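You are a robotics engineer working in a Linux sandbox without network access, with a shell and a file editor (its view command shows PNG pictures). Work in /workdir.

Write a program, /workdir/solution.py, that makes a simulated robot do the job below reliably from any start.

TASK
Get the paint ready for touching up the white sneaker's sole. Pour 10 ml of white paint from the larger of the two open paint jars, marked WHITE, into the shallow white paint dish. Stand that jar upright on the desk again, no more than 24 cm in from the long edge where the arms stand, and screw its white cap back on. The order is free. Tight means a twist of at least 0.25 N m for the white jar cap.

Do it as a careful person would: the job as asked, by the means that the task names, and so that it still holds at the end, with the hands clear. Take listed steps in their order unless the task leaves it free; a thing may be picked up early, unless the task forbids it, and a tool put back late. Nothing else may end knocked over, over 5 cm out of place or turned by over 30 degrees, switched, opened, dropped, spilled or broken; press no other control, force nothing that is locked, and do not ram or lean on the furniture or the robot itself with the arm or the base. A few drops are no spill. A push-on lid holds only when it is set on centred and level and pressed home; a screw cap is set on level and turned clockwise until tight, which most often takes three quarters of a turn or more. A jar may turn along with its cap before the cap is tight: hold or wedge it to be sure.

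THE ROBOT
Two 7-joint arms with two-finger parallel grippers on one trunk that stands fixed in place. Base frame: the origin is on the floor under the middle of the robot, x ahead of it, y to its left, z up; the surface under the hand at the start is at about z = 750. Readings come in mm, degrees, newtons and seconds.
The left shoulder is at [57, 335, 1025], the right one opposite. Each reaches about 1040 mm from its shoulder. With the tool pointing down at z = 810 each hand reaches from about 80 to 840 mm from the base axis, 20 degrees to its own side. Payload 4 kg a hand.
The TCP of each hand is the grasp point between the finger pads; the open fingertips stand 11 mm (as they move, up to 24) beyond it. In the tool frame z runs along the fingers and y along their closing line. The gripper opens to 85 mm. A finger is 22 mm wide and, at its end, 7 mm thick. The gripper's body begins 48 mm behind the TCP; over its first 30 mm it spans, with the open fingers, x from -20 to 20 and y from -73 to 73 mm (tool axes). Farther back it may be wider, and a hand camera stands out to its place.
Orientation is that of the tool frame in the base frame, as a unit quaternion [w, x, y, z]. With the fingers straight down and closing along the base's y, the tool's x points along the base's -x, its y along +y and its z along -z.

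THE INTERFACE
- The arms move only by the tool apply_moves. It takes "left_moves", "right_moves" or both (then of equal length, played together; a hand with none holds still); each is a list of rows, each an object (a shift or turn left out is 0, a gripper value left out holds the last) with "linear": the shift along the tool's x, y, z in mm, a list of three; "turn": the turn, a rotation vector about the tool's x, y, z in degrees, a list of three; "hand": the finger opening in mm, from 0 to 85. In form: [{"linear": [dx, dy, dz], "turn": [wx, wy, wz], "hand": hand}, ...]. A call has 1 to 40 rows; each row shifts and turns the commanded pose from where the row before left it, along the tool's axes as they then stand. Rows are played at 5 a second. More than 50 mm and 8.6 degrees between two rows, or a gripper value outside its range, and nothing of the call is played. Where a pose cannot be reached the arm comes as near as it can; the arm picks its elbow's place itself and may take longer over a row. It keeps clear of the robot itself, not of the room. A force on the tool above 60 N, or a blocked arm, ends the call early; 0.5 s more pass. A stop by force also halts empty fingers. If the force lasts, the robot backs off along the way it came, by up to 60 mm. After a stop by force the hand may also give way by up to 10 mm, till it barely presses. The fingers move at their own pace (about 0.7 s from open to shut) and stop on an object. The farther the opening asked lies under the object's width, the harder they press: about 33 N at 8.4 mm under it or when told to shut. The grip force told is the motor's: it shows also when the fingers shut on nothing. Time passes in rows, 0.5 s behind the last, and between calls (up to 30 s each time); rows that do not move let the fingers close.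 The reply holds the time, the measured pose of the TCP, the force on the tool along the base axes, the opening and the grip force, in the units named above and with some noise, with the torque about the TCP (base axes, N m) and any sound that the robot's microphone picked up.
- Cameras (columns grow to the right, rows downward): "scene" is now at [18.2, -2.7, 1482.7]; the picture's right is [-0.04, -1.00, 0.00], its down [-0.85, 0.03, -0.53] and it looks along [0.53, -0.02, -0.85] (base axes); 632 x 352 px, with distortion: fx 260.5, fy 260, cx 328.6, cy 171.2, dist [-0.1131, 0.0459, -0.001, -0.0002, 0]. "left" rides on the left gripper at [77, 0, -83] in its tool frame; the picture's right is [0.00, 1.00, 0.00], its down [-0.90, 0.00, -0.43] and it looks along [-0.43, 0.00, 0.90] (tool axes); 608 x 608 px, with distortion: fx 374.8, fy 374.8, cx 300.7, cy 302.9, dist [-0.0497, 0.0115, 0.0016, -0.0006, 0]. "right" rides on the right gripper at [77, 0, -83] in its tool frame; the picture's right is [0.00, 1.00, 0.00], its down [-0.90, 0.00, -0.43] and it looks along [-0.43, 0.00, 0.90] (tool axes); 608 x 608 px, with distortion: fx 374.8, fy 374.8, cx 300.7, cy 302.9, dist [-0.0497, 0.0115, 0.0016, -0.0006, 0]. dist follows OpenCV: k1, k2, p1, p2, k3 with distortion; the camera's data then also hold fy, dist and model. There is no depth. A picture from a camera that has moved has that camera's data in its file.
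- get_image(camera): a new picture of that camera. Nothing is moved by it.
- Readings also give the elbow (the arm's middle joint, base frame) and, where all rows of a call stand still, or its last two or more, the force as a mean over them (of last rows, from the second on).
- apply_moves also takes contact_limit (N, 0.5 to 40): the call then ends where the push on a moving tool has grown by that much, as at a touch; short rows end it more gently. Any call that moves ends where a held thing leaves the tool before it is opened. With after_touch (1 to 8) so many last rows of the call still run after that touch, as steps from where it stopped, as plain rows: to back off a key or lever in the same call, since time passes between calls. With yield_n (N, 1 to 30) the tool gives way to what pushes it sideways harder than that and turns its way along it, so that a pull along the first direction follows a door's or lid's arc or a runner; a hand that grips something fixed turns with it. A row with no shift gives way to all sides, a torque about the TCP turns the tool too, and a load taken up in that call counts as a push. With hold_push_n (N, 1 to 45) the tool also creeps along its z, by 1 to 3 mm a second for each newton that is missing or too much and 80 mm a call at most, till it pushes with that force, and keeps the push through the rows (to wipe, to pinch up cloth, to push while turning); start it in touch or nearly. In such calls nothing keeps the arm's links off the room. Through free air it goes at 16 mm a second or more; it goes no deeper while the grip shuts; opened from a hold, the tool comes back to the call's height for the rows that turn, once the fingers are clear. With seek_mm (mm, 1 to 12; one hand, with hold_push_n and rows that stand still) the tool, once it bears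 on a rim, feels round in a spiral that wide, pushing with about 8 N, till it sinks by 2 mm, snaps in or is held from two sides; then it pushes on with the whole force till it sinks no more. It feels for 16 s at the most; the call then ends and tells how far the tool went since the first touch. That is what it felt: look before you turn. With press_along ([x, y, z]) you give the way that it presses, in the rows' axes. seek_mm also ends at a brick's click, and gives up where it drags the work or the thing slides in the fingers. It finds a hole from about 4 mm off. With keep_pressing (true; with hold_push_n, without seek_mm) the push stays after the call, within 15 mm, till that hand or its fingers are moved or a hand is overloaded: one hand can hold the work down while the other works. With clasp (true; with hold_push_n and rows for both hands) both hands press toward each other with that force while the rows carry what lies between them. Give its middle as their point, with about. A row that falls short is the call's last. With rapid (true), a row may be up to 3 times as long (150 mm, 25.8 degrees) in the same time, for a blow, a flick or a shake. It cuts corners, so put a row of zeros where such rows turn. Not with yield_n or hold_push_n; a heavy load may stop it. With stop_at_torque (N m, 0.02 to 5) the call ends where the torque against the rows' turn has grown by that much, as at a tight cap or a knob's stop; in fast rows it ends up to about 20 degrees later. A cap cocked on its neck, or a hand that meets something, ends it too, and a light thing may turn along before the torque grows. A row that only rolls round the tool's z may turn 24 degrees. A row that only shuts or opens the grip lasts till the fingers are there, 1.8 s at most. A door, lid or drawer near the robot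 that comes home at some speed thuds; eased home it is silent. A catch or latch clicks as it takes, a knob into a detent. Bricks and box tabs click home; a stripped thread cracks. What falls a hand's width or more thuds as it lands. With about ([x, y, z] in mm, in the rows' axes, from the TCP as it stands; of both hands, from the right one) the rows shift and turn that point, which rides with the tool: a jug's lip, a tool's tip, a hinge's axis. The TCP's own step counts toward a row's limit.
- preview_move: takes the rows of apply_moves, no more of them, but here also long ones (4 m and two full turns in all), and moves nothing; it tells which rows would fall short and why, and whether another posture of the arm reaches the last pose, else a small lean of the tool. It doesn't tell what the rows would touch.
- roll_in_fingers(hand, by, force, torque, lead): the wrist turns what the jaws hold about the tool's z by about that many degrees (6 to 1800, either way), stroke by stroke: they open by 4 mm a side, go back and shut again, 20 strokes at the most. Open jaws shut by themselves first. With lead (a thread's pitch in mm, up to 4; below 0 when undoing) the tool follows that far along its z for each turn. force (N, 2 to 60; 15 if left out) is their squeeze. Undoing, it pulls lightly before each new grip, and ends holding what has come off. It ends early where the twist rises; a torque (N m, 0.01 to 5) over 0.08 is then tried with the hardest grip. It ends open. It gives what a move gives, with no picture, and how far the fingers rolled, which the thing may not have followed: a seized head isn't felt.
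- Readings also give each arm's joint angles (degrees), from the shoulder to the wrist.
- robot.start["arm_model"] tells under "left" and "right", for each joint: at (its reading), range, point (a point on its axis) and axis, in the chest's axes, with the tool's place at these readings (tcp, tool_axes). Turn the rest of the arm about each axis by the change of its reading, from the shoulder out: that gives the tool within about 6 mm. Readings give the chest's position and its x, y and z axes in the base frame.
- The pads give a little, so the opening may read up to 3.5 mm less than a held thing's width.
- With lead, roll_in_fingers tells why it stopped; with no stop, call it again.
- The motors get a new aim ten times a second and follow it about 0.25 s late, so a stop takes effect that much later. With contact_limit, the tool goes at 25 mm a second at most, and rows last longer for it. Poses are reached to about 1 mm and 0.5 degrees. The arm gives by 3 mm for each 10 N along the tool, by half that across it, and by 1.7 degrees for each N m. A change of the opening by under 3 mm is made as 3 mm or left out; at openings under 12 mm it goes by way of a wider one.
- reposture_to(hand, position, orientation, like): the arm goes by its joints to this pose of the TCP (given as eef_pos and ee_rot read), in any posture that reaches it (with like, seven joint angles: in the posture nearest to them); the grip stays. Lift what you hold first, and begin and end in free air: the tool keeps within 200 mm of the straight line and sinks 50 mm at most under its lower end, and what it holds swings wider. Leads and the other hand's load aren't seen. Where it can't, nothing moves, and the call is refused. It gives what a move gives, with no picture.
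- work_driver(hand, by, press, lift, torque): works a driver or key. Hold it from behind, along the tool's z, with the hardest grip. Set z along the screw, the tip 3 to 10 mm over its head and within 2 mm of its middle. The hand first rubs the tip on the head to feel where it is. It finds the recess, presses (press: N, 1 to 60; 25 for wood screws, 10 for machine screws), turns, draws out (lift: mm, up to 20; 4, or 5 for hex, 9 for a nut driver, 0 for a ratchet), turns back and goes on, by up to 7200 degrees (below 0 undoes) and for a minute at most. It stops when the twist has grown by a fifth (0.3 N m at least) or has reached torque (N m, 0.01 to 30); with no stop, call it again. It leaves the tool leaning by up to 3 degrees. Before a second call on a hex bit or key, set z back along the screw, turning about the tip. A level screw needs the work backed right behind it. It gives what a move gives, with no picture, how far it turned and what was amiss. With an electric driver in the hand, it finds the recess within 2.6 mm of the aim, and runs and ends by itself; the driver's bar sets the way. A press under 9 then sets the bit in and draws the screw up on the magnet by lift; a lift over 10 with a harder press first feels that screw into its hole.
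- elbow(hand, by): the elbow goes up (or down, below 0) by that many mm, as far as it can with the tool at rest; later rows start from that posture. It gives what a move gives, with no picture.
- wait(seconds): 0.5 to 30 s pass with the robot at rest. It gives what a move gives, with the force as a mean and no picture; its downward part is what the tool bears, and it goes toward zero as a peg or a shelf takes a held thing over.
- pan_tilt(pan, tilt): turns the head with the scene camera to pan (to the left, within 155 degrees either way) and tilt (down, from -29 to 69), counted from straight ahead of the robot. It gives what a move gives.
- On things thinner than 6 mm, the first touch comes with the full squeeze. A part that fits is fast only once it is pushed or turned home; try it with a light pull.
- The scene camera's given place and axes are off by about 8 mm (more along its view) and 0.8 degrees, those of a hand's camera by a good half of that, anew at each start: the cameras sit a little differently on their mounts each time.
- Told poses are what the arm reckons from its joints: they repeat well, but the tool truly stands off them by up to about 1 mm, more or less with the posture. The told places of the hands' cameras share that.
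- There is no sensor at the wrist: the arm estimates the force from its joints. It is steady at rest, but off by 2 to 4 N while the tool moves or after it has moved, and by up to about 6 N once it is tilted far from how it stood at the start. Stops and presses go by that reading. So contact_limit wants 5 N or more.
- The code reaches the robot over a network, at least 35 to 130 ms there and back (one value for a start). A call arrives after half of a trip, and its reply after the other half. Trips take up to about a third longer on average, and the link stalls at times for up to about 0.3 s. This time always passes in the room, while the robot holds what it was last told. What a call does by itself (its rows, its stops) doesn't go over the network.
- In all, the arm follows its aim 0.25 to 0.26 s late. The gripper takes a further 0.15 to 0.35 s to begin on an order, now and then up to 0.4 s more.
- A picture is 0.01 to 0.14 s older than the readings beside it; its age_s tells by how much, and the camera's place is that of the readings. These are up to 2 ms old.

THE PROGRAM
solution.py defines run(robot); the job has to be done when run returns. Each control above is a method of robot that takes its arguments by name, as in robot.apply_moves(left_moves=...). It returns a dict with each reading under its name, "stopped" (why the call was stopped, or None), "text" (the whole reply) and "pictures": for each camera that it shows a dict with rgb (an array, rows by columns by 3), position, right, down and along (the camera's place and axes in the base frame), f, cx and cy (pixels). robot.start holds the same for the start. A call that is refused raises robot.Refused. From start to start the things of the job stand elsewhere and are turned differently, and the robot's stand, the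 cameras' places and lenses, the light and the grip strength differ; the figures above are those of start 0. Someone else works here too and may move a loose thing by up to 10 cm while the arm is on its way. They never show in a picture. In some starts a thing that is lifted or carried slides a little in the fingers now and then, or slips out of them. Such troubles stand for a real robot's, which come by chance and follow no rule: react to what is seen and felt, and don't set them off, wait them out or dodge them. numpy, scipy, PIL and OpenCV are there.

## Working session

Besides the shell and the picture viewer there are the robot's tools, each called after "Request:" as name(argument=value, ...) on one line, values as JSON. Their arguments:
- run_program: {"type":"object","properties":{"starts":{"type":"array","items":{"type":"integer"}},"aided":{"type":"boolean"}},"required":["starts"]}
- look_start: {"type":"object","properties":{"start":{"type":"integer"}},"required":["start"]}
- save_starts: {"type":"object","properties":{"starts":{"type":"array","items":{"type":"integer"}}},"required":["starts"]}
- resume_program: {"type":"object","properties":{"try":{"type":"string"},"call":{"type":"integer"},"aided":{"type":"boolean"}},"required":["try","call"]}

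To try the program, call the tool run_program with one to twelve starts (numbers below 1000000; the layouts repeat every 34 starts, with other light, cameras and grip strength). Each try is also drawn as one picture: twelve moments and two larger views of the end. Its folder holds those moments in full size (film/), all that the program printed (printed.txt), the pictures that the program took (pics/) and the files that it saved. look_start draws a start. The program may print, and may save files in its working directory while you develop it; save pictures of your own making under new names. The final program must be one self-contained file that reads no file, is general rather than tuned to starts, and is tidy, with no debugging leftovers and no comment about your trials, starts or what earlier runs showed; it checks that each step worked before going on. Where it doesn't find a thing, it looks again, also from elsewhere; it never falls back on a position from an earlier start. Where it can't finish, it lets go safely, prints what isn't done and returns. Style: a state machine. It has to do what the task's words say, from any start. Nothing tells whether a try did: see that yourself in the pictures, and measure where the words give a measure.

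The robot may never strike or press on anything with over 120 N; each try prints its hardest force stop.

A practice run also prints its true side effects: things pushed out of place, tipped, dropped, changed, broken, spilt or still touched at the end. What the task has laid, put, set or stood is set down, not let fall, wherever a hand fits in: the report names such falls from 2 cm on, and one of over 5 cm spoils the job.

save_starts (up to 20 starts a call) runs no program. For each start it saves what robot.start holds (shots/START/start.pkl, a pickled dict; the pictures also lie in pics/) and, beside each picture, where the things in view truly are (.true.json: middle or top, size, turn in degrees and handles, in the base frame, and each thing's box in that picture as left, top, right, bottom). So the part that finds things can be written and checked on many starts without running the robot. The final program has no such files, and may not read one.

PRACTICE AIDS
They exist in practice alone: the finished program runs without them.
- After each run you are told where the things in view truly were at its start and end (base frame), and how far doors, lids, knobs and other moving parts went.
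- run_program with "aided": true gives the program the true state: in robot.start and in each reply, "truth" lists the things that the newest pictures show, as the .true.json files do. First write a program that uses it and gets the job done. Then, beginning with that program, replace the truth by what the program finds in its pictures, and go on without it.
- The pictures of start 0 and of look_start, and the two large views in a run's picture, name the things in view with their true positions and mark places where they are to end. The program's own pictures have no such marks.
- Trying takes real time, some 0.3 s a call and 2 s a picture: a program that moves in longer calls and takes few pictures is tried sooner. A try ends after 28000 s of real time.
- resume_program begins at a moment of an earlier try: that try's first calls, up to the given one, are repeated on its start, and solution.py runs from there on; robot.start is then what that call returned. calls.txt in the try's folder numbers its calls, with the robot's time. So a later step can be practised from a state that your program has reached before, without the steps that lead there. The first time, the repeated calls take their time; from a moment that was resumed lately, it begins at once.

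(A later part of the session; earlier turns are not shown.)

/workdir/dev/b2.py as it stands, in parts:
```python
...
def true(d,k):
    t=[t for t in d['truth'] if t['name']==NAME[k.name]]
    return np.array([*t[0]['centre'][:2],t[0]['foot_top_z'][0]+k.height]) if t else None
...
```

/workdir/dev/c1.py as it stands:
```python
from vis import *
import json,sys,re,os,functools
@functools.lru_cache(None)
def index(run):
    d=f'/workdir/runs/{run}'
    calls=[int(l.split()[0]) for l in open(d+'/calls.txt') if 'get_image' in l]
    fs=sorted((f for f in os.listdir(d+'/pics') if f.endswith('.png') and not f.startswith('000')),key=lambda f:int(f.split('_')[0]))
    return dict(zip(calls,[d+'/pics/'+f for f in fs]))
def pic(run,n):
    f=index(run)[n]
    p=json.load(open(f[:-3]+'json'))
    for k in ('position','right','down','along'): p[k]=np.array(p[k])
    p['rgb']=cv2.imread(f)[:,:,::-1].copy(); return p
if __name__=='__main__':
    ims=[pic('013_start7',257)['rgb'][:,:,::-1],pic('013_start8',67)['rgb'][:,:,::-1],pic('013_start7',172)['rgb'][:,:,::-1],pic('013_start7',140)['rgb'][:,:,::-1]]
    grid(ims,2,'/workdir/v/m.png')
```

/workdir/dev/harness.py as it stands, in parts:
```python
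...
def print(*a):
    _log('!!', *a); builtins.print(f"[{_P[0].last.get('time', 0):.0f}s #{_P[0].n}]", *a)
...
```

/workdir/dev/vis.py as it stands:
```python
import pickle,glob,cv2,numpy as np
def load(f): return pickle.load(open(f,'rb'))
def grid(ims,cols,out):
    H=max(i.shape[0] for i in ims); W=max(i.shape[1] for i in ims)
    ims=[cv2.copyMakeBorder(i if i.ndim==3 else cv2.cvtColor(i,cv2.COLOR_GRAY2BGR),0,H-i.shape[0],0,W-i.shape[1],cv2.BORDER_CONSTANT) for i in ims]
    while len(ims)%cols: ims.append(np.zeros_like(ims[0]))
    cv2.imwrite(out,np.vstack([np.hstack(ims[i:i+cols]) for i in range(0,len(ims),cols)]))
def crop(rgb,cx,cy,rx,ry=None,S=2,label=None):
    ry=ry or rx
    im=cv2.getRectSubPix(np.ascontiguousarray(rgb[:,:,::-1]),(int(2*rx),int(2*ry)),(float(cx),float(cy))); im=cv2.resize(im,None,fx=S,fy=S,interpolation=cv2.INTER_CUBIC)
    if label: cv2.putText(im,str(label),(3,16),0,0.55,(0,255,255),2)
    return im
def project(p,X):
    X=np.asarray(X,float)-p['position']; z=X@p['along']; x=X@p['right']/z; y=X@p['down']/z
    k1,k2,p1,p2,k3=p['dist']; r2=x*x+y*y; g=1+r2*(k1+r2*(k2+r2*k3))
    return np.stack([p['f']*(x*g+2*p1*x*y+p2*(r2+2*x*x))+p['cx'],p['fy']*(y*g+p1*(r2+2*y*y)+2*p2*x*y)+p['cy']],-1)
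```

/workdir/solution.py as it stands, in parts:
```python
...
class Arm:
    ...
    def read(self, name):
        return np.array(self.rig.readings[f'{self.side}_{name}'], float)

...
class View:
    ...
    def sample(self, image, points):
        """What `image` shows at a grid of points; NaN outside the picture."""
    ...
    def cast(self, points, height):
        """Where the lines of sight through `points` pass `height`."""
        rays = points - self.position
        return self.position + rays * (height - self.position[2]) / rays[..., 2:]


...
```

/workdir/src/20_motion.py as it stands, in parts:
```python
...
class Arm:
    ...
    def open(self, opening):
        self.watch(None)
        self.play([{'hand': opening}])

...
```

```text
truly, at the end (base frame, mm): white paint jar middle [327.0, 170.0, 771.0], turned 105.0 degrees; white paint dish middle [308.0, -154.0, 764.0], turned -56.0 degrees; bare desk edge top [380.0, -125.0, 750.0], turned -180.0 degrees; white jar cap middle [327.0, 170.0, 789.0], turned -89.0 degrees; black jar cap middle [536.0, 172.0, 789.0], turned -90.0 degrees; yellow jar cap middle [534.0, 96.0, 789.0], turned -90.0 degrees; black paint jar middle [536.0, 172.0, 771.0], turned -90.0 degrees; yellow paint jar middle [534.0, 96.0, 771.0], turned -90.0 degrees; small spray bottle middle [580.0, 520.0, 862.0], turned -150.0 degrees; red jar cap middle [597.0, 116.0, 789.0], turned -90.0 degrees; red paint jar middle [597.0, 116.0, 771.0], turned -90.0 degrees; sponge middle [570.0, 380.0, 766.0]; green jar cap middle [660.0, 128.0, 789.0], turned -90.0 degrees; water bottle middle [580.0, 670.0, 856.0], turned -180.0 degrees; green paint jar middle [660.0, 128.0, 771.0], turned -90.0 degrees; left desk drawer middle [359.0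, 435.0, 633.0], slid to 0.0 (shut 0.0, open 220.0)
truly, parts that move: left desk drawer slides from 0 (shut) to 220 (open) mm: 0 at the start, 0 to 0 on the way, 0 at the end; middle desk drawer slides from 0 (shut) to 220 (open) mm: 0 at the start, 0 to 0 on the way, 0 at the end; small spray bottle trigger turns from 0 (shut) to 20 (open) degrees: -0 at the start, -0 to -0 on the way, -0 at the end; right desk drawer slides from 0 (shut) to 220 (open) mm: 0 at the start, 0 to 0 on the way, 0 at the end; kitchen scale tare button slides from 0 (shut) to 2 (open) mm: -0 at the start, -0 to -0 on the way, -0 at the end; chalk drawer slides from 0 (shut) to 120 (open) mm: 0 at the start, 0 to 0 on the way, 0 at the end
DISH_TO_SCALE: the dish slipped in the fingers
DISH_TO_SCALE: the dish slipped in the fingers
POUR: the jar slipped in the fingers
POUR: the jar slipped in the fingers
STAND_JAR: the jar slipped in the fingers
DISH_HOME: the dish slipped in the fingers
Done: 12 g of paint are in the dish, and the jar is shut tight.

start 225: the program ran to its end; ended at 405 s after 274 calls; force stops 0; side effects: none; picture: runs/022_start225/film.png
truly, at the start (base frame, mm): white paint jar middle [430.0, 49.0, 771.0], turned -4.0 degrees; white paint dish middle [386.0, -224.0, 764.0], turned -80.0 degrees; bare desk edge top [330.0, 25.0, 750.0], turned 180.0 degrees; red paint brush middle [484.0, -332.0, 838.0], turned 179.0 degrees; yellow paint brush middle [484.0, -319.0, 837.0], turned -178.0 degrees; brush pot middle [505.0, -325.0, 800.0], turned 180.0 degrees; wax dauber middle [492.0, -242.0, 785.0], turned 180.0 degrees; rinsing cup middle [496.0, -163.0, 793.0], turned 180.0 degrees; yellow jar cap middle [484.0, 246.0, 789.0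], turned -90.0 degrees; red jar cap middle [547.0, 266.0, 789.0], turned -90.0 degrees; black jar cap middle [486.0, 322.0, 789.0], turned -90.0 degrees; yellow paint jar middle [484.0, 246.0, 771.0], turned -90.0 degrees; green jar cap middle [610.0, 278.0, 789.0], turned -90.0 degrees; red paint jar middle [547.0, 266.0, 771.0], turned -90.0 degrees; open wax tin middle [590.0, -295.0, 760.0], turned 180.0 degrees; black paint jar middle [486.0, 322.0, 771.0], turned -90.0 degrees
truly, at the end (base frame, mm): white paint jar middle [310.0, 68.0, 771.0], turned 156.0 degrees; white paint dish middle [388.0, -223.0, 764.0], turned -79.0 degrees; bare desk edge top [330.0, 25.0, 750.0], turned 180.0 degrees; yellow jar cap middle [484.0, 246.0, 789.0], turned -90.0 degrees; black jar cap middle [486.0, 322.0, 789.0], turned -90.0 degrees; yellow paint jar middle [484.0, 246.0, 771.0], turned -90.0 degrees; white jar cap middle [310.0, 68.0, 789.0], turned -95.0 degrees; black paint jar middle [486.0, 322.0, 771.0], turned -90.0 degrees; red jar cap middle [547.0, 266.0, 789.0], turned -90.0 degrees; red paint jar middle [547.0, 266.0, 771.0], turned -90.0 degrees; sponge middle [520.0, 530.0, 766.0]; small spray bottle middle [530.0, 670.0, 862.0], turned -150.0 degrees; green jar cap middle [610.0, 278.0, 789.0], turned -90.0 degrees; folded cleaning cloth middle [555.0, 110.0, 753.0], its own corners [[617.0, 180.0, 751.0], [610.0, 180.0, 753.0], [611.0, 176.0, 754.0], [615.0, 173.0, 756.0]], 27% lying open; green paint jar middle [610.0, 278.0, 771.0], turned -90.0 degrees; shoe brush middle [630.0, 550.0, 767.0], turned -175.0 degrees
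truly, parts that move: small spray bottle trigger turns from 0 (shut) to 20 (open) degrees: -0 at the start, -0 to -0 on the way, -0 at the end; middle desk drawer slides from 0 (shut) to 220 (open) mm: 0 at the start, 0 to 0 on the way, 0 at the end; kitchen scale tare button slides from 0 (shut) to 2 (open) mm: -0 at the start, -0 to -0 on the way, -0 at the end; spare caps drawer slides from 0 (shut) to 120 (open) mm: 0 at the start, 0 to 0 on the way, 0 at the end; wedges drawer slides from 0 (shut) to 120 (open) mm: 0 at the start, 0 to 0 on the way, 0 at the end; eyelets drawer slides from 0 (shut) to 120 (open) mm: 0 at the start, 0 to 0 on the way, 0 at the end; right desk drawer slides from 0 (shut) to 220 (open) mm: 0 at the start, 0 to 0 on the way, 0 at the end; chalk drawer slides from 0 (shut) to 120 (open) mm: 0 at the start, 0 to 0 on the way, 0 at the end
Done: 12 g of paint are in the dish, and the jar is shut tight.

start 226: the program ran to its end; ended at 523 s after 360 calls; force stops 0; side effects: none; picture: runs/022_start226/film.png
truly, at the start (base frame, mm): white paint jar middle [423.0, -61.0, 771.0], turned -28.0 degrees; white paint dish middle [425.0, 32.0, 764.0], turned 23.0 degrees; bare desk edge top [380.0, -75.0, 750.0], turned 180.0 degrees; rinsing cup middle [546.0, -263.0, 793.0], turned 180.0 degrees; wax dauber middle [542.0, -342.0, 785.0], turned 180.0 degrees; yellow paint brush middle [534.0, -419.0, 837.0], turned -178.0 degrees; red paint brush middle [534.0, -432.0, 838.0], turned 179.0 degrees; yellow jar cap middle [534.0, 146.0, 789.0], turned -90.0 degrees; black jar cap middle [536.0, 222.0, 789.0], turned -90.0 degrees; white jar cap middle [380.0, 130.0, 756.0], turned 180.0 degrees; brush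 pot middle [555.0, -425.0, 800.0], turned 180.0 degrees; yellow paint jar middle [534.0, 146.0, 771.0], turned -90.0 degrees; red jar cap middle [597.0, 166.0, 789.0], turned -90.0 degrees; black paint jar middle [536.0, 222.0, 771.0], turned -90.0 degrees; folded cleaning cloth middle [605.0, 10.0, 753.0], its own corners [[667.0, 80.0, 751.0], [660.0, 80.0, 753.0], [661.0, 76.0, 754.0], [665.0, 73.0, 756.0]], 27% lying open; red paint jar middle [597.0, 166.0, 771.0], turned -90.0 degrees
truly, at the end (base frame, mm): white paint jar middle [365.0, 220.0, 771.0], turned 162.0 degrees; white paint dish middle [450.0, 124.0, 764.0], turned 30.0 degrees; bare desk edge top [380.0, -75.0, 750.0], turned 180.0 degrees; white jar cap middle [365.0, 220.0, 789.0], turned 52.0 degrees; black jar cap middle [536.0, 222.0, 789.0], turned -90.0 degrees; yellow jar cap middle [534.0, 146.0, 789.0], turned -90.0 degrees; black paint jar middle [536.0, 222.0, 771.0], turned -90.0 degrees; yellow paint jar middle [534.0, 146.0, 771.0], turned -90.0 degrees; red jar cap middle [597.0, 166.0, 789.0], turned -90.0 degrees; small spray bottle middle [580.0, 570.0, 862.0], turned -150.0 degrees; red paint jar middle [597.0, 166.0, 771.0], turned -90.0 degrees; green jar cap middle [660.0, 178.0, 789.0], turned -90.0 degrees; sponge middle [570.0, 430.0, 766.0]; green paint jar middle [660.0, 178.0, 771.0], turned -90.0 degrees; folded cleaning cloth middle [605.0, 10.0, 753.0], its own corners [[667.0, 80.0, 751.0], [660.0, 80.0, 753.0], [661.0, 76.0, 754.0], [665.0, 73.0, 756.0]], 27% lying open; left desk drawer middle [359.0, 485.0, 633.0], slid to 0.0 (shut 0.0, open 220.0)
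truly, parts that move: left desk drawer slides from 0 (shut) to 220 (open) mm: 0 at the start, 0 to 0 on the way, 0 at the end; middle desk drawer slides from 0 (shut) to 220 (open) mm: 0 at the start, 0 to 0 on the way, 0 at the end; right desk drawer slides from 0 (shut) to 220 (open) mm: 0 at the start, 0 to 0 on the way, 0 at the end; kitchen scale tare button slides from 0 (shut) to 2 (open) mm: -0 at the start, -0 to -0 on the way, -0 at the end; eyelets drawer slides from 0 (shut) to 120 (open) mm: 0 at the start, 0 to 0 on the way, 0 at the end; chalk drawer slides from 0 (shut) to 120 (open) mm: 0 at the start, 0 to 0 on the way, 0 at the end
POUR: the jar slipped in the fingers
STAND_JAR: the jar slipped in the fingers
FETCH_CAP: the cap slipped in the fingers
Done: 12 g of paint are in the dish, and the jar is shut tight.

start 227: the program ran to its end; ended at 538 s after 372 calls; force stops 0; side effects: none; picture: runs/022_start227/film.png
truly, at the start (base frame, mm): white paint jar middle [222.0, 21.0, 771.0], turned -79.0 degrees; white paint dish middle [255.0, -161.0, 764.0], turned 71.0 degrees; bare desk edge top [330.0, -125.0, 750.0], turned 180.0 degrees; red jar cap middle [547.0, 116.0, 789.0], turned -90.0 degrees; yellow jar cap middle [484.0, 96.0, 789.0], turned -90.0 degrees; black jar cap middle [486.0, 172.0, 789.0], turned -90.0 degrees; green jar cap middle [610.0, 128.0, 789.0], turned -90.0 degrees; red paint jar middle [547.0, 116.0, 771.0], turned -90.0 degrees; yellow paint jar middle [484.0, 96.0, 771.0], turned -90.0 degrees; black paint jar middle [486.0, 172.0, 771.0], turned -90.0 degrees; green paint jar middle [610.0, 128.0, 771.0], turned -90.0 degrees; yellow paint brush middle [484.0, -469.0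, 837.0], turned -178.0 degrees; red paint brush middle [484.0, -482.0, 838.0], turned 179.0 degrees; rinsing cup middle [496.0, -313.0, 793.0], turned 180.0 degrees; mixing cup middle [685.0, 138.0, 773.0], turned 180.0 degrees; wax dauber middle [492.0, -392.0, 785.0], turned 180.0 degrees
truly, at the end (base frame, mm): white paint jar middle [274.0, 171.0, 771.0], turned -106.0 degrees; white paint dish middle [255.0, -161.0, 764.0], turned 77.0 degrees; bare desk edge top [330.0, -125.0, 750.0], turned 180.0 degrees; white jar cap middle [274.0, 171.0, 789.0], turned -89.0 degrees; black jar cap middle [486.0, 172.0, 789.0], turned -90.0 degrees; small spray bottle middle [530.0, 520.0, 862.0], turned -150.0 degrees; black paint jar middle [486.0, 172.0, 771.0], turned -90.0 degrees; yellow jar cap middle [484.0, 96.0, 789.0], turned -90.0 degrees; yellow paint jar middle [484.0, 96.0, 771.0], turned -90.0 degrees; red jar cap middle [547.0, 116.0, 789.0], turned -90.0 degrees; sponge middle [520.0, 380.0, 766.0]; red paint jar middle [547.0, 116.0, 771.0], turned -90.0 degrees; water bottle middle [530.0, 670.0, 856.0], turned 180.0 degrees; green jar cap middle [610.0, 128.0, 789.0], turned -90.0 degrees; green paint jar middle [610.0, 128.0, 771.0], turned -90.0 degrees; left desk drawer middle [309.0, 435.0, 633.0], slid to 0.0 (shut 0.0, open 220.0)
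truly, parts that move: left desk drawer slides from 0 (shut) to 220 (open) mm: 0 at the start, 0 to 0 on the way, 0 at the end; middle desk drawer slides from 0 (shut) to 220 (open) mm: 0 at the start, 0 to 0 on the way, 0 at the end; small spray bottle trigger turns from 0 (shut) to 20 (open) degrees: -0 at the start, -0 to -0 on the way, -0 at the end; right desk drawer slides from 0 (shut) to 220 (open) mm: 0 at the start, 0 to 0 on the way, 0 at the end; kitchen scale tare button slides from 0 (shut) to 2 (open) mm: -0 at the start, -0 to -0 on the way, -0 at the end; eyelets drawer slides from 0 (shut) to 120 (open) mm: 0 at the start, 0 to 0 on the way, 0 at the end
POUR: the jar slipped in the fingers
STAND_JAR: the jar slipped in the fingers
DISH_HOME: the dish slipped in the fingers
DISH_HOME: the dish slipped in the fingers
Done: 12 g of paint are in the dish, and the jar is shut tight.

start 229: the program ran to its end; ended at 543 s after 377 calls; force stops 0; side effects: none; picture: runs/022_start229/film.png
truly, at the start (base frame, mm): white paint jar middle [231.0, -183.0, 771.0], turned -176.0 degrees; white paint dish middle [313.0, -152.0, 764.0], turned -20.0 degrees; bare desk edge top [330.0, -125.0, 750.0], turned 180.0 degrees; red paint brush middle [484.0, -482.0, 838.0], turned 179.0 degrees; yellow paint brush middle [484.0, -469.0, 837.0], turned -178.0 degrees; brush pot middle [505.0, -475.0, 800.0], turned 180.0 degrees; wax dauber middle [492.0, -392.0, 785.0], turned 180.0 degrees; rinsing cup middle [496.0, -313.0, 793.0], turned 180.0 degrees; red jar cap middle [547.0, 116.0, 789.0], turned -90.0 degrees; yellow jar cap middle [484.0, 96.0, 789.0], turned -90.0 degrees; green jar cap middle [610.0, 128.0, 789.0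], turned -90.0 degrees; open wax tin middle [590.0, -445.0, 760.0], turned 180.0 degrees; black jar cap middle [486.0, 172.0, 789.0], turned -90.0 degrees; red paint jar middle [547.0, 116.0, 771.0], turned -90.0 degrees; yellow paint jar middle [484.0, 96.0, 771.0], turned -90.0 degrees; green paint jar middle [610.0, 128.0, 771.0], turned -90.0 degrees
truly, at the end (base frame, mm): white paint jar middle [272.0, 168.0, 771.0], turned 134.0 degrees; white paint dish middle [316.0, -153.0, 764.0], turned -20.0 degrees; bare desk edge top [330.0, -125.0, 750.0], turned 180.0 degrees; white jar cap middle [272.0, 168.0, 789.0], turned -93.0 degrees; black jar cap middle [486.0, 172.0, 789.0], turned -90.0 degrees; small spray bottle middle [530.0, 520.0, 862.0], turned -150.0 degrees; black paint jar middle [486.0, 172.0, 771.0], turned -90.0 degrees; yellow jar cap middle [484.0, 96.0, 789.0], turned -90.0 degrees; yellow paint jar middle [484.0, 96.0, 771.0], turned -90.0 degrees; red jar cap middle [547.0, 116.0, 789.0], turned -90.0 degrees; sponge middle [520.0, 380.0, 766.0]; red paint jar middle [547.0, 116.0, 771.0], turned -90.0 degrees; water bottle middle [530.0, 670.0, 856.0], turned 180.0 degrees; green jar cap middle [610.0, 128.0, 789.0], turned -90.0 degrees; green paint jar middle [610.0, 128.0, 771.0], turned -90.0 degrees; left desk drawer middle [309.0, 435.0, 633.0], slid to 0.0 (shut 0.0, open 220.0)
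truly, parts that move: left desk drawer slides from 0 (shut) to 220 (open) mm: 0 at the start, 0 to 0 on the way, 0 at the end; middle desk drawer slides from 0 (shut) to 220 (open) mm: 0 at the start, 0 to 0 on the way, 0 at the end; kitchen scale tare button slides from 0 (shut) to 2 (open) mm: -0 at the start, -0 to -0 on the way, -0 at the end; right desk drawer slides from 0 (shut) to 220 (open) mm: 0 at the start, 0 to 0 on the way, 0 at the end; spare caps drawer slides from 0 (shut) to 120 (open) mm: 0 at the start, 0 to 0 on the way, 0 at the end; eyelets drawer slides from 0 (shut) to 120 (open) mm: 0 at the start, 0 to 0 on the way, 0 at the end; chalk drawer slides from 0 (shut) to 120 (open) mm: 0 at the start, 0 to 0 on the way, 0 at the end; heel pads drawer slides from 0 (shut) to 120 (open) mm: 0 at the start, 0 to 0 on the way, 0 at the end
POUR: the jar slipped in the fingers
POUR: the jar slipped in the fingers
POUR: the jar slipped in the fingers
Done: 13 g of paint are in the dish, and the jar is shut tight.

start 230: the program ran to its end; ended at 549 s after 404 calls; force stops 0; side effects: none; picture: runs/022_start230/film.png
truly, at the start (base frame, mm): white paint jar middle [305.0, 74.0, 771.0], turned 170.0 degrees; white paint dish middle [401.0, -9.0, 764.0], turned -103.0 degrees; bare desk edge top [380.0, -75.0, 750.0], turned 180.0 degrees; black jar cap middle [536.0, 222.0, 789.0], turned -90.0 degrees; black paint jar middle [536.0, 222.0, 771.0], turned -90.0 degrees; yellow jar cap middle [534.0, 146.0, 789.0], turned -90.0 degrees; rinsing cup middle [546.0, -263.0, 793.0], turned 180.0 degrees; red jar cap middle [597.0, 166.0, 789.0], turned -90.0 degrees; yellow paint jar middle [534.0, 146.0, 771.0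], turned -90.0 degrees; sponge middle [570.0, 430.0, 766.0]; red paint jar middle [597.0, 166.0, 771.0], turned -90.0 degrees; white jar cap middle [380.0, 130.0, 756.0], turned 180.0 degrees; folded cleaning cloth middle [605.0, 10.0, 753.0], its own corners [[667.0, 80.0, 751.0], [660.0, 80.0, 753.0], [661.0, 76.0, 754.0], [665.0, 73.0, 756.0]], 27% lying open; green jar cap middle [660.0, 178.0, 789.0], turned -90.0 degrees; small spray bottle middle [580.0, 570.0, 862.0], turned -150.0 degrees; green paint jar middle [660.0, 178.0, 771.0], turned -90.0 degrees
truly, at the end (base frame, mm): white paint jar middle [326.0, 219.0, 771.0], turned 128.0 degrees; white paint dish middle [404.0, -7.0, 764.0], turned -101.0 degrees; bare desk edge top [380.0, -75.0, 750.0], turned 180.0 degrees; white jar cap middle [326.0, 219.0, 789.0], turned -74.0 degrees; black jar cap middle [536.0, 222.0, 789.0], turned -90.0 degrees; yellow jar cap middle [534.0, 146.0, 789.0], turned -90.0 degrees; black paint jar middle [536.0, 222.0, 771.0], turned -90.0 degrees; yellow paint jar middle [534.0, 146.0, 771.0], turned -90.0 degrees; red jar cap middle [597.0, 166.0, 789.0], turned -90.0 degrees; small spray bottle middle [580.0, 570.0, 862.0], turned -150.0 degrees; red paint jar middle [597.0, 166.0, 771.0], turned -90.0 degrees; green jar cap middle [660.0, 178.0, 789.0], turned -90.0 degrees; sponge middle [570.0, 430.0, 766.0]; green paint jar middle [660.0, 178.0, 771.0], turned -90.0 degrees; folded cleaning cloth middle [605.0, 10.0, 753.0], its own corners [[667.0, 80.0, 751.0], [660.0, 80.0, 753.0], [661.0, 76.0, 754.0], [665.0, 73.0, 756.0]], 27% lying open; left desk drawer middle [359.0, 485.0, 633.0], slid to 0.0 (shut 0.0, open 220.0)
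truly, parts that move: left desk drawer slides from 0 (shut) to 220 (open) mm: 0 at the start, 0 to 0 on the way, 0 at the end; middle desk drawer slides from 0 (shut) to 220 (open) mm: 0 at the start, 0 to 0 on the way, 0 at the end; right desk drawer slides from 0 (shut) to 220 (open) mm: 0 at the start, 0 to 0 on the way, 0 at the end; kitchen scale tare button slides from 0 (shut) to 2 (open) mm: -0 at the start, -0 to -0 on the way, -0 at the end; eyelets drawer slides from 0 (shut) to 120 (open) mm: 0 at the start, 0 to 0 on the way, 0 at the end
DISH_TO_SCALE: the dish slipped in the fingers
POUR: the jar slipped in the fingers
POUR: the jar slipped in the fingers
FETCH_CAP: the cap slipped in the fingers
Done: 12 g of paint are in the dish, and the jar is shut tight.

start 231: the program ran to its end; ended at 435 s after 310 calls; force stops 0; side effects: none; picture: runs/022_start231/film.png
truly, at the start (base frame, mm): white paint jar middle [256.0, 172.0, 771.0], turned 58.0 degrees; white paint dish middle [250.0, -92.0, 764.0], turned -55.0 degrees; bare desk edge top [330.0, -25.0, 750.0], turned 180.0 degrees; black jar cap middle [486.0, 272.0, 789.0], turned -90.0 degrees; rinsing cup middle [496.0, -213.0, 793.0], turned 180.0 degrees; yellow jar cap middle [484.0, 196.0, 789.0], turned -90.0 degrees; red jar cap middle [547.0, 216.0, 789.0], turned -90.0 degrees; black paint jar middle [486.0, 272.0, 771.0], turned -90.0 degrees; folded cleaning cloth middle [555.0, 60.0, 753.0], its own corners [[617.0, 130.0, 751.0], [610.0, 130.0, 753.0], [611.0, 126.0, 754.0], [615.0, 123.0, 756.0]], 27% lying open; yellow paint jar middle [484.0, 196.0, 771.0], turned -90.0 degrees; green jar cap middle [610.0, 228.0, 789.0], turned -90.0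 degrees; red paint jar middle [547.0, 216.0, 771.0], turned -90.0 degrees; paper tissue middle [727.0, -113.0, 757.0], its own corners [[838.0, -81.0, 761.0], [702.0, -37.0, 769.0], [606.0, -170.0, 750.0], [760.0, -167.0, 750.0]], 100% lying open; wax dauber middle [492.0, -292.0, 785.0], turned 180.0 degrees; power bank middle [743.0, -40.0, 758.0], turned 162.0 degrees; green paint jar middle [610.0, 228.0, 771.0], turned -90.0 degrees
truly, at the end (base frame, mm): white paint jar middle [313.0, 71.0, 771.0], turned -17.0 degrees; white paint dish middle [252.0, -93.0, 764.0], turned -49.0 degrees; bare desk edge top [330.0, -25.0, 750.0], turned 180.0 degrees; yellow jar cap middle [484.0, 196.0, 789.0], turned -90.0 degrees; black jar cap middle [486.0, 272.0, 789.0], turned -90.0 degrees; white jar cap middle [313.0, 71.0, 789.0], turned -112.0 degrees; yellow paint jar middle [484.0, 196.0, 771.0], turned -90.0 degrees; black paint jar middle [486.0, 272.0, 771.0], turned -90.0 degrees; red jar cap middle [547.0, 216.0, 789.0], turned -90.0 degrees; small spray bottle trigger middle [557.0, 635.0, 930.0], turned to -0.0 degrees (shut 0.0, open 20.0); small spray bottle middle [530.0, 620.0, 862.0], turned -150.0 degrees; red paint jar middle [547.0, 216.0, 771.0], turned -90.0 degrees; sponge middle [520.0, 480.0, 766.0]; green jar cap middle [610.0, 228.0, 789.0], turned -90.0 degrees; green paint jar middle [610.0, 228.0, 771.0], turned -90.0 degrees; folded cleaning cloth middle [555.0, 60.0, 753.0], its own corners [[617.0, 130.0, 751.0], [610.0, 130.0, 753.0], [611.0, 126.0, 754.0], [615.0, 123.0, 756.0]], 27% lying open
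truly, parts that move: small spray bottle trigger turns from 0 (shut) to 20 (open) degrees: -0 at the start, -0 to -0 on the way, -0 at the end; left desk drawer slides from 0 (shut) to 220 (open) mm: 0 at the start, 0 to 0 on the way, 0 at the end; middle desk drawer slides from 0 (shut) to 220 (open) mm: 0 at the start, 0 to 0 on the way, 0 at the end; kitchen scale tare button slides from 0 (shut) to 2 (open) mm: -0 at the start, -0 to -0 on the way, -0 at the end; spare caps drawer slides from 0 (shut) to 120 (open) mm: 0 at the start, 0 to 0 on the way, 0 at the end; wedges drawer slides from 0 (shut) to 120 (open) mm: 0 at the start, 0 to 0 on the way, 0 at the end; eyelets drawer slides from 0 (shut) to 120 (open) mm: 0 at the start, 0 to 0 on the way, 0 at the end; right desk drawer slides from 0 (shut) to 220 (open) mm: 0 at the start, 0 to 0 on the way, 0 at the end
POUR: the jar slipped in the fingers
Done: 12 g of paint are in the dish, and the jar is shut tight.

start 232: the program ran to its end; ended at 638 s after 442 calls; force stops 0; side effects: none; picture: runs/022_start232/film.png
truly, at the start (base frame, mm): white paint jar middle [253.0, -74.0, 771.0], turned 174.0 degrees; white paint dish middle [274.0, -185.0, 764.0], turned -57.0 degrees; bare desk edge top [330.0, -75.0, 750.0], turned 180.0 degrees; red paint brush middle [484.0, -432.0, 838.0], turned 179.0 degrees; yellow paint brush middle [484.0, -419.0, 837.0], turned -178.0 degrees; yellow jar cap middle [484.0, 146.0, 789.0], turned -90.0 degrees; red jar cap middle [547.0, 166.0, 789.0], turned -90.0 degrees; brush pot middle [505.0, -425.0, 800.0], turned 180.0 degrees; green jar cap middle [610.0, 178.0, 789.0], turned -90.0 degrees; yellow paint jar middle [484.0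, 146.0, 771.0], turned -90.0 degrees; red paint jar middle [547.0, 166.0, 771.0], turned -90.0 degrees; wax dauber middle [492.0, -342.0, 785.0], turned 180.0 degrees; black jar cap middle [486.0, 222.0, 789.0], turned -90.0 degrees; folded cleaning cloth middle [555.0, 10.0, 753.0], its own corners [[617.0, 80.0, 751.0], [610.0, 80.0, 753.0], [611.0, 76.0, 754.0], [615.0, 73.0, 756.0]], 27% lying open; green paint jar middle [610.0, 178.0, 771.0], turned -90.0 degrees; rinsing cup middle [496.0, -263.0, 793.0], turned 180.0 degrees
truly, at the end (base frame, mm): white paint jar middle [270.0, 218.0, 771.0], turned 136.0 degrees; white paint dish middle [274.0, -184.0, 764.0], turned -62.0 degrees; bare desk edge top [330.0, -75.0, 750.0], turned 180.0 degrees; white jar cap middle [270.0, 218.0, 789.0], turned -87.0 degrees; black jar cap middle [486.0, 222.0, 789.0], turned -90.0 degrees; yellow jar cap middle [484.0, 146.0, 789.0], turned -90.0 degrees; black paint jar middle [486.0, 222.0, 771.0], turned -90.0 degrees; small spray bottle middle [530.0, 570.0, 862.0], turned -150.0 degrees; yellow paint jar middle [484.0, 146.0, 771.0], turned -90.0 degrees; red jar cap middle [547.0, 166.0, 789.0], turned -90.0 degrees; red paint jar middle [547.0, 166.0, 771.0], turned -90.0 degrees; sponge middle [520.0, 430.0, 766.0]; green jar cap middle [610.0, 178.0, 789.0], turned -90.0 degrees; green paint jar middle [610.0, 178.0, 771.0], turned -90.0 degrees; water bottle middle [530.0, 720.0, 856.0], turned 180.0 degrees; left desk drawer middle [309.0, 485.0, 633.0], slid to 0.0 (shut 0.0, open 220.0)
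truly, parts that move: left desk drawer slides from 0 (shut) to 220 (open) mm: 0 at the start, 0 to 0 on the way, 0 at the end; middle desk drawer slides from 0 (shut) to 220 (open) mm: 0 at the start, 0 to 0 on the way, 0 at the end; kitchen scale tare button slides from 0 (shut) to 2 (open) mm: -0 at the start, -0 to -0 on the way, -0 at the end; chalk drawer slides from 0 (shut) to 120 (open) mm: 0 at the start, 0 to 0 on the way, 0 at the end; eyelets drawer slides from 0 (shut) to 120 (open) mm: 0 at the start, 0 to 0 on the way, 0 at the end; right desk drawer slides from 0 (shut) to 220 (open) mm: 0 at the start, 0 to 0 on the way, 0 at the end; spare caps drawer slides from 0 (shut) to 120 (open) mm: 0 at the start, 0 to 0 on the way, 0 at the end; erasers drawer slides from 0 (shut) to 120 (open) mm: 0 at the start, 0 to 0 on the way, 0 at the end
POUR: the jar slipped in the fingers
POUR: the jar slipped in the fingers
POUR: the jar slipped in the fingers
POUR: the jar slipped in the fingers
DISH_HOME: the dish slipped in the fingers
Done: 12 g of paint are in the dish, and the jar is shut tight.

start 233: the program ran to its end; ended at 604 s after 429 calls; force stops 0; side effects: none; picture: runs/022_start233/film.png
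truly, at the start (base frame, mm): white paint jar middle [421.0, 48.0, 771.0], turned -76.0 degrees; white paint dish middle [266.0, -154.0, 764.0], turned -12.0 degrees; bare desk edge top [330.0, -125.0, 750.0], turned 180.0 degrees; black jar cap middle [486.0, 172.0, 789.0], turned -90.0 degrees; red jar cap middle [547.0, 116.0, 789.0], turned -90.0 degrees; yellow jar cap middle [484.0, 96.0, 789.0], turned -90.0 degrees; black paint jar middle [486.0, 172.0, 771.0], turned -90.0 degrees; green jar cap middle [610.0, 128.0, 789.0], turned -90.0 degrees; red paint jar middle [547.0, 116.0, 771.0], turned -90.0 degrees; yellow paint jar middle [484.0, 96.0, 771.0], turned -90.0 degrees; rinsing cup middle [496.0, -313.0, 793.0], turned 180.0 degrees; green paint jar middle [610.0, 128.0, 771.0], turned -90.0 degrees; left sunflower sneaker middle [690.0, 250.0, 801.0], turned -172.0 degrees; sponge middle [520.0, 380.0, 766.0]; mixing cup middle [685.0, 138.0, 773.0], turned 180.0 degrees; wax dauber middle [492.0, -392.0, 785.0], turned 180.0 degrees
truly, at the end (base frame, mm): white paint jar middle [269.0, 172.0, 771.0], turned 72.0 degrees; white paint dish middle [330.0, -108.0, 764.0], turned -28.0 degrees; bare desk edge top [330.0, -125.0, 750.0], turned 180.0 degrees; white jar cap middle [269.0, 172.0, 789.0], turned -95.0 degrees; black jar cap middle [486.0, 172.0, 789.0], turned -90.0 degrees; small spray bottle middle [530.0, 520.0, 862.0], turned -150.0 degrees; black paint jar middle [486.0, 172.0, 771.0], turned -90.0 degrees; yellow jar cap middle [484.0, 96.0, 789.0], turned -90.0 degrees; yellow paint jar middle [484.0, 96.0, 771.0], turned -90.0 degrees; red jar cap middle [547.0, 116.0, 789.0], turned -90.0 degrees; water bottle middle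 [530.0, 670.0, 856.0], turned 180.0 degrees; sponge middle [520.0, 380.0, 766.0]; red paint jar middle [547.0, 116.0, 771.0], turned -90.0 degrees; green jar cap middle [610.0, 128.0, 789.0], turned -90.0 degrees; green paint jar middle [610.0, 128.0, 771.0], turned -90.0 degrees; left desk drawer middle [309.0, 435.0, 633.0], slid to 0.0 (shut 0.0, open 220.0)
truly, parts that move: left desk drawer slides from 0 (shut) to 220 (open) mm: 0 at the start, 0 to 0 on the way, 0 at the end; middle desk drawer slides from 0 (shut) to 220 (open) mm: 0 at the start, 0 to 0 on the way, 0 at the end; small spray bottle trigger turns from 0 (shut) to 20 (open) degrees: -0 at the start, -0 to -0 on the way, -0 at the end; kitchen scale tare button slides from 0 (shut) to 2 (open) mm: -0 at the start, -0 to -0 on the way, -0 at the end; eyelets drawer slides from 0 (shut) to 120 (open) mm: 0 at the start, 0 to 0 on the way, 0 at the end; right desk drawer slides from 0 (shut) to 220 (open) mm: 0 at the start, 0 to 0 on the way, 0 at the end
DISH_TO_SCALE: the dish is not where it was seen
DISH_TO_SCALE: the dish slipped in the fingers
DISH_TO_SCALE: the dish slipped in the fingers
POUR: the jar slipped in the fingers
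POUR: the jar slipped in the fingers
STAND_JAR: the jar slipped in the fingers
Done: 12 g of paint are in the dish, and the jar is shut tight.
```

View /workdir/runs/022_start226/film.png

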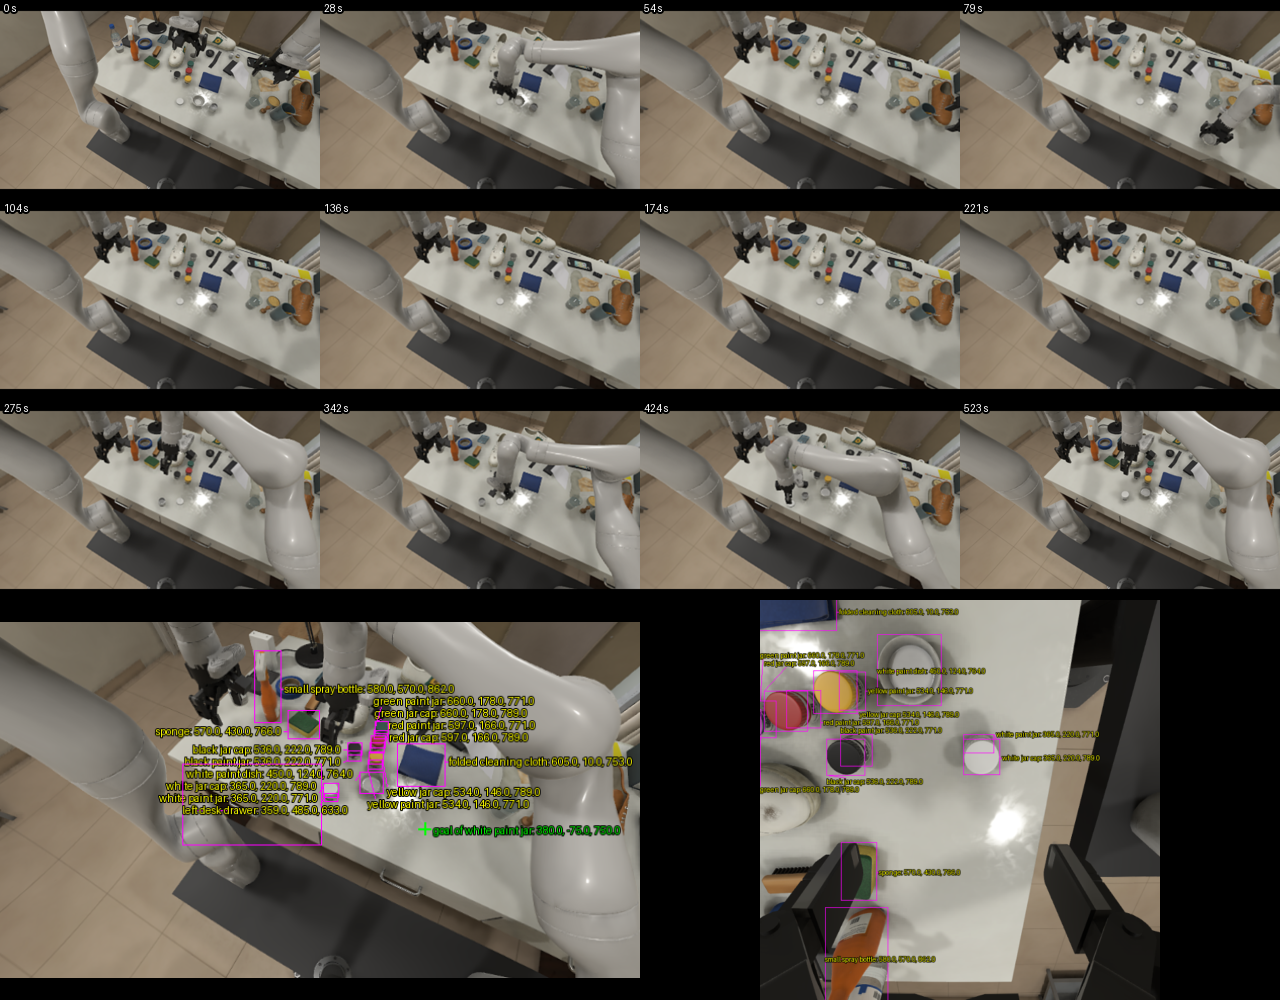

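```bash
cd /workdir; ls dev; ls runs/022_start226 runs/022_start226/film; grep -il "volume\|density\| ml" dev/*.py; cp solution.py dev/solution_022.py
```

```text
a1.py
a2.py
a3.py
a4.py
a5.py
a6.py
a7.py
a8.py
aligned.pkl
b1.py
b10.py
b11.py
b12.py
b13.py
b14.py
b2.py
b3.py
b4.py
b5.py
b6.py
b7.py
b8.py
b9.py
c1.py
c2.py
c3.py
c4.py
c5.py
c6.py
c7.py
e.py
e1.py
e2.py
e3.py
e4.py
e5.py
e6.py
e7.py
ed.py
glyphs.pkl
harness.py
jr.py
k1.py
k2.py
k3.py
kin.py
labels.pkl
lib0.py
mock.py
mounts.pkl
p7.py
see0.py
sol.py
src_021
src_v0
t1.py
t2.py
vis.py
runs/022_start226:
calls.txt
film
film.png
pics
printed.txt
solution.py

runs/022_start226/film:
00_0s.png
01_28s.png
02_54s.png
03_79s.png
04_104s.png
05_136s.png
06_174s.png
07_221s.png
08_275s.png
09_342s.png
10_424s.png
11_523s.png
dev/e.py
```

```bash
cd /workdir; python3 - <<'E'
import json,glob
seen=set()
for f in sorted(glob.glob('shots/*/pics/*.true.json'))[:60]:
    d=json.load(open(f))
    for t in (d if isinstance(d,list) else d.get('things',d.get('truth',[]))):
        if any(k in t['name'] for k in ('bare desk','white paint','white jar cap','scale')) and t['name'] not in seen:
            seen.add(t['name']); print(t)
E
grep -n "display\|sight dish\|weigh" runs/021_start206/log.txt | head -50; grep -n -A12 "== dish_home" runs/021_start206/log.txt | cut -c1-120; grep mount runs/021_start206/log.txt
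```

```text
{'name': 'white paint jar', 'centre': [301.0, 43.0, 771.0], 'size': [42.0, 42.0, 42.0], 'yaw': -163.0, 'tilt': 0, 'foot_top_z': [750.0, 792.0], 'box': [-11, -8, 59, 46]}
{'name': 'white paint dish', 'centre': [396.0, -76.0, 764.0], 'size': [72.0, 70.0, 29.0], 'yaw': -131.0, 'tilt': 0, 'foot_top_z': [750.0, 779.0]}
{'name': 'bare desk edge', 'top': [380.0, -25.0, 750.0], 'size': [240.0, 1720.0], 'yaw': 180.0}
{'name': 'white jar cap', 'centre': [380.0, 180.0, 756.0], 'size': [44.0, 43.0, 12.0], 'yaw': 180.0, 'tilt': 0, 'foot_top_z': [750.0, 762.0], 'box': [172, 85, 221, 137]}
30:   display ([503.8, -749.0, 768.0], 0, 0)
58:   sight dish [385.8, -150.4, 779.0] 
113:   sight dish [585.5, -698.6, 797.0] 
116:   display ([502.8, -750.0, 768.0], 0, 18)
117:   weigh 22.0 18
120:   display ([502.8, -749.5, 768.0], 0, 18)
121:   weigh 24.0 18
124:   display ([502.8, -749.5, 768.0], 0, 18)
125:   weigh 26.0 18
128:   display ([502.8, -750.0, 768.0], 0, 18)
129:   weigh 28.0 18
132:   display ([502.8, -749.5, 768.0], 0, 18)
133:   weigh 30.0 18
136:   display ([502.8, -750.0, 768.0], 0, 18)
137:   weigh 22.0 18
140:   display ([502.8, -749.5, 768.0], 0, 18)
141:   weigh 32.0 18
144:   display ([502.8, -750.0, 768.0], 0, 18)
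145:   weigh 36.0 18
148:   display ([502.8, -749.5, 768.0], 0, 18)
149:   weigh 40.0 18
152:   display ([502.8, -749.5, 768.0], 0, 18)
153:   weigh 44.0 18
156:   display ([502.8, -749.5, 768.0], 0, 18)
157:   weigh 48.0 18
160:   display ([502.8, -749.5, 768.0], 0, 21)
161:   weigh 52.0 21
164:   display ([502.8, -749.5, 768.0], 0, 23)
165:   weigh 52.0 23
168:   display ([503.3, -749.5, 768.0], 0, 23)
169:   weigh 52.0 23
172:   display ([502.8, -749.0, 768.0], 0, 24)
173:   weigh 54.0 24
176:   display ([503.3, -749.5, 768.0], 0, 25)
177:   weigh 54.0 25
180:   display ([502.8, -749.5, 768.0], 0, 26)
181:   weigh 54.0 26
184:   display ([502.8, -749.5, 768.0], 0, 26)
185:   weigh 54.0 26
188:   display ([503.3, -749.5, 768.0], 0, 27)
189:   weigh 56.0 27
192:   display ([502.8, -749.5, 768.0], 0, 27)
193:   weigh 56.0 27
196:   display ([502.8, -749.5, 768.0], 0, 27)
197:   weigh 57.0 27
200:   display ([503.3, -749.5, 768.0], 0, 28)
201:   weigh 58.0 28
204:   display ([502.8, -749.5, 768.0], 0, 29)
205:   weigh 58.0 29
208:   display ([502.8, -749.5, 768.0], 0, 30)
254:== dish_home 201.3
255-#161 243.7 r n24 [584.7, -694.7, 857.5] -105.0 110.2 w 85.1 0.0 F [-1.1, -0.8, -3.0] Tz -0.02 J [-52, 66, -32, 39, 1
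256-#162 pic 
257-   spot dish 0.72
258-   check dish [-1.0, -1.0, 0.0]
259-   sight dish [585.3, -697.6, 797.0] 
260-#163 245.4 r n1 [585.1, -699.0, 820.3] -105.0 110.1 w 85.1 0.1 F [-0.9, -0.9, -1.8] Tz -0.1 J [-52, 69, -31, 39, 10,
261-#164 246.9 r n1 [584.9, -696.3, 817.6] -105.0 109.8 w 85.1 0.1 F [-0.5, 0.0, -1.2] Tz -0.02 J [-52, 68, -31, 41, 10,
262-#165 247.8 r n1 [585.9, -698.4, 819.2] -105.0 110.3 w 85.1 0.1 F [-0.6, 1.1, -1.2] Tz 0.0 J [-52, 69, -31, 40, 10, 8
263-#166 pic 
264-   spot dish 0.67
265-   check dish [0.0, -2.0, 0.0]
266-#167 249.8 r n6 [585.7, -697.8, 789.9] -105.0 110.2 w 85.1 0.0 F [-1.8, -0.2, -0.6] Tz 0.02 J [-53, 71, -32, 41, 12,
   mount [0.2, -0.86, 1.06, 0.11, -0.36, -0.26] 0.72
#233 360.1 r n8 [272.2, 220.8, 814.2] -107.0 90.0 w 42.8 38.8 F [-0.5, 1.0, -1.1] Tz -0.35 J [83, 52, 28, 73, -25, 61, -159] stopped in row 7 (right hand): the torque grew by the amount asked; the commanded pose is now the measured one
```

```bash
cd /workdir/dev; cat > t3.py <<'E'
from c1 import *
import glob
M={}; exec(open('../solution.py').read(),M)
def resp(run,calls,top0):
    log=open(f'../runs/{run}/log.txt').read()
    mount=np.array(eval(re.search(r'   mount (\[.*?\])',log)[1]))
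    H=np.arange(0,20,0.25); R=np.arange(14,34,0.25); S=M['toward'](np.arange(0,360,3.)); tot=np.zeros((len(H),len(R))); ims=[]
    for n in calls:
        p=pic(run,n); v=M['View'](p,mount)
        top=M['spot_near'](v,M['DISH'],np.array(top0))
        if top is None: continue
        top=M['fit_rim'](v,M['DISH'],top)
        for i,h in enumerate(H):
            c=top+(h-29)*M['UP']; P=c+R[:,None,None]*S
            vis=M['apart'](v.cast(P,top[2]),top)<32
            g=np.nan_to_num(v.sample(v.shade,P+0.4*S)-v.sample(v.shade,P-0.4*S))
            tot[i]+=(np.log1p(np.abs(g)/0.02)*vis).sum(1)/np.maximum(vis.sum(1),40)
        u=project(p,top); ims.append(crop(p['rgb'],u[0],u[1],120,S=1.6,label=n))
    i,j=np.unravel_index(tot.argmax(),tot.shape); print(run,calls,'h',H[i],'r',R[j])
    ims.append(cv2.resize((255*tot/tot.max()).astype(np.uint8)[::-1],(384,384),interpolation=cv2.INTER_NEAREST))
    return ims
def closeups(run,state,first):
    L=open(f'../runs/{run}/log.txt').read().splitlines(); on=False; out=[]
    for i,l in enumerate(L):
        if l.startswith('=='): on=state in l
        if on and l.strip().startswith('spot dish'): out.append(int(L[i-1].split()[0][1:]))
    return out
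if __name__=='__main__':
    ims=[]
    run='021_start206'
    c=closeups(run,'dish_to_scale',1); ims+=resp(run,c[:2],[385.8,-150.4,779])
    c=closeups(run,'dish_home',1); ims+=resp(run,c[:2],[585.3,-697.6,797])
    grid(ims,3,'/workdir/v/m.png')
E
python3 t3.py
```

```text
021_start206 [41, 44] h 10.0 r 28.25
021_start206 [162, 166] h 13.5 r 28.0
```

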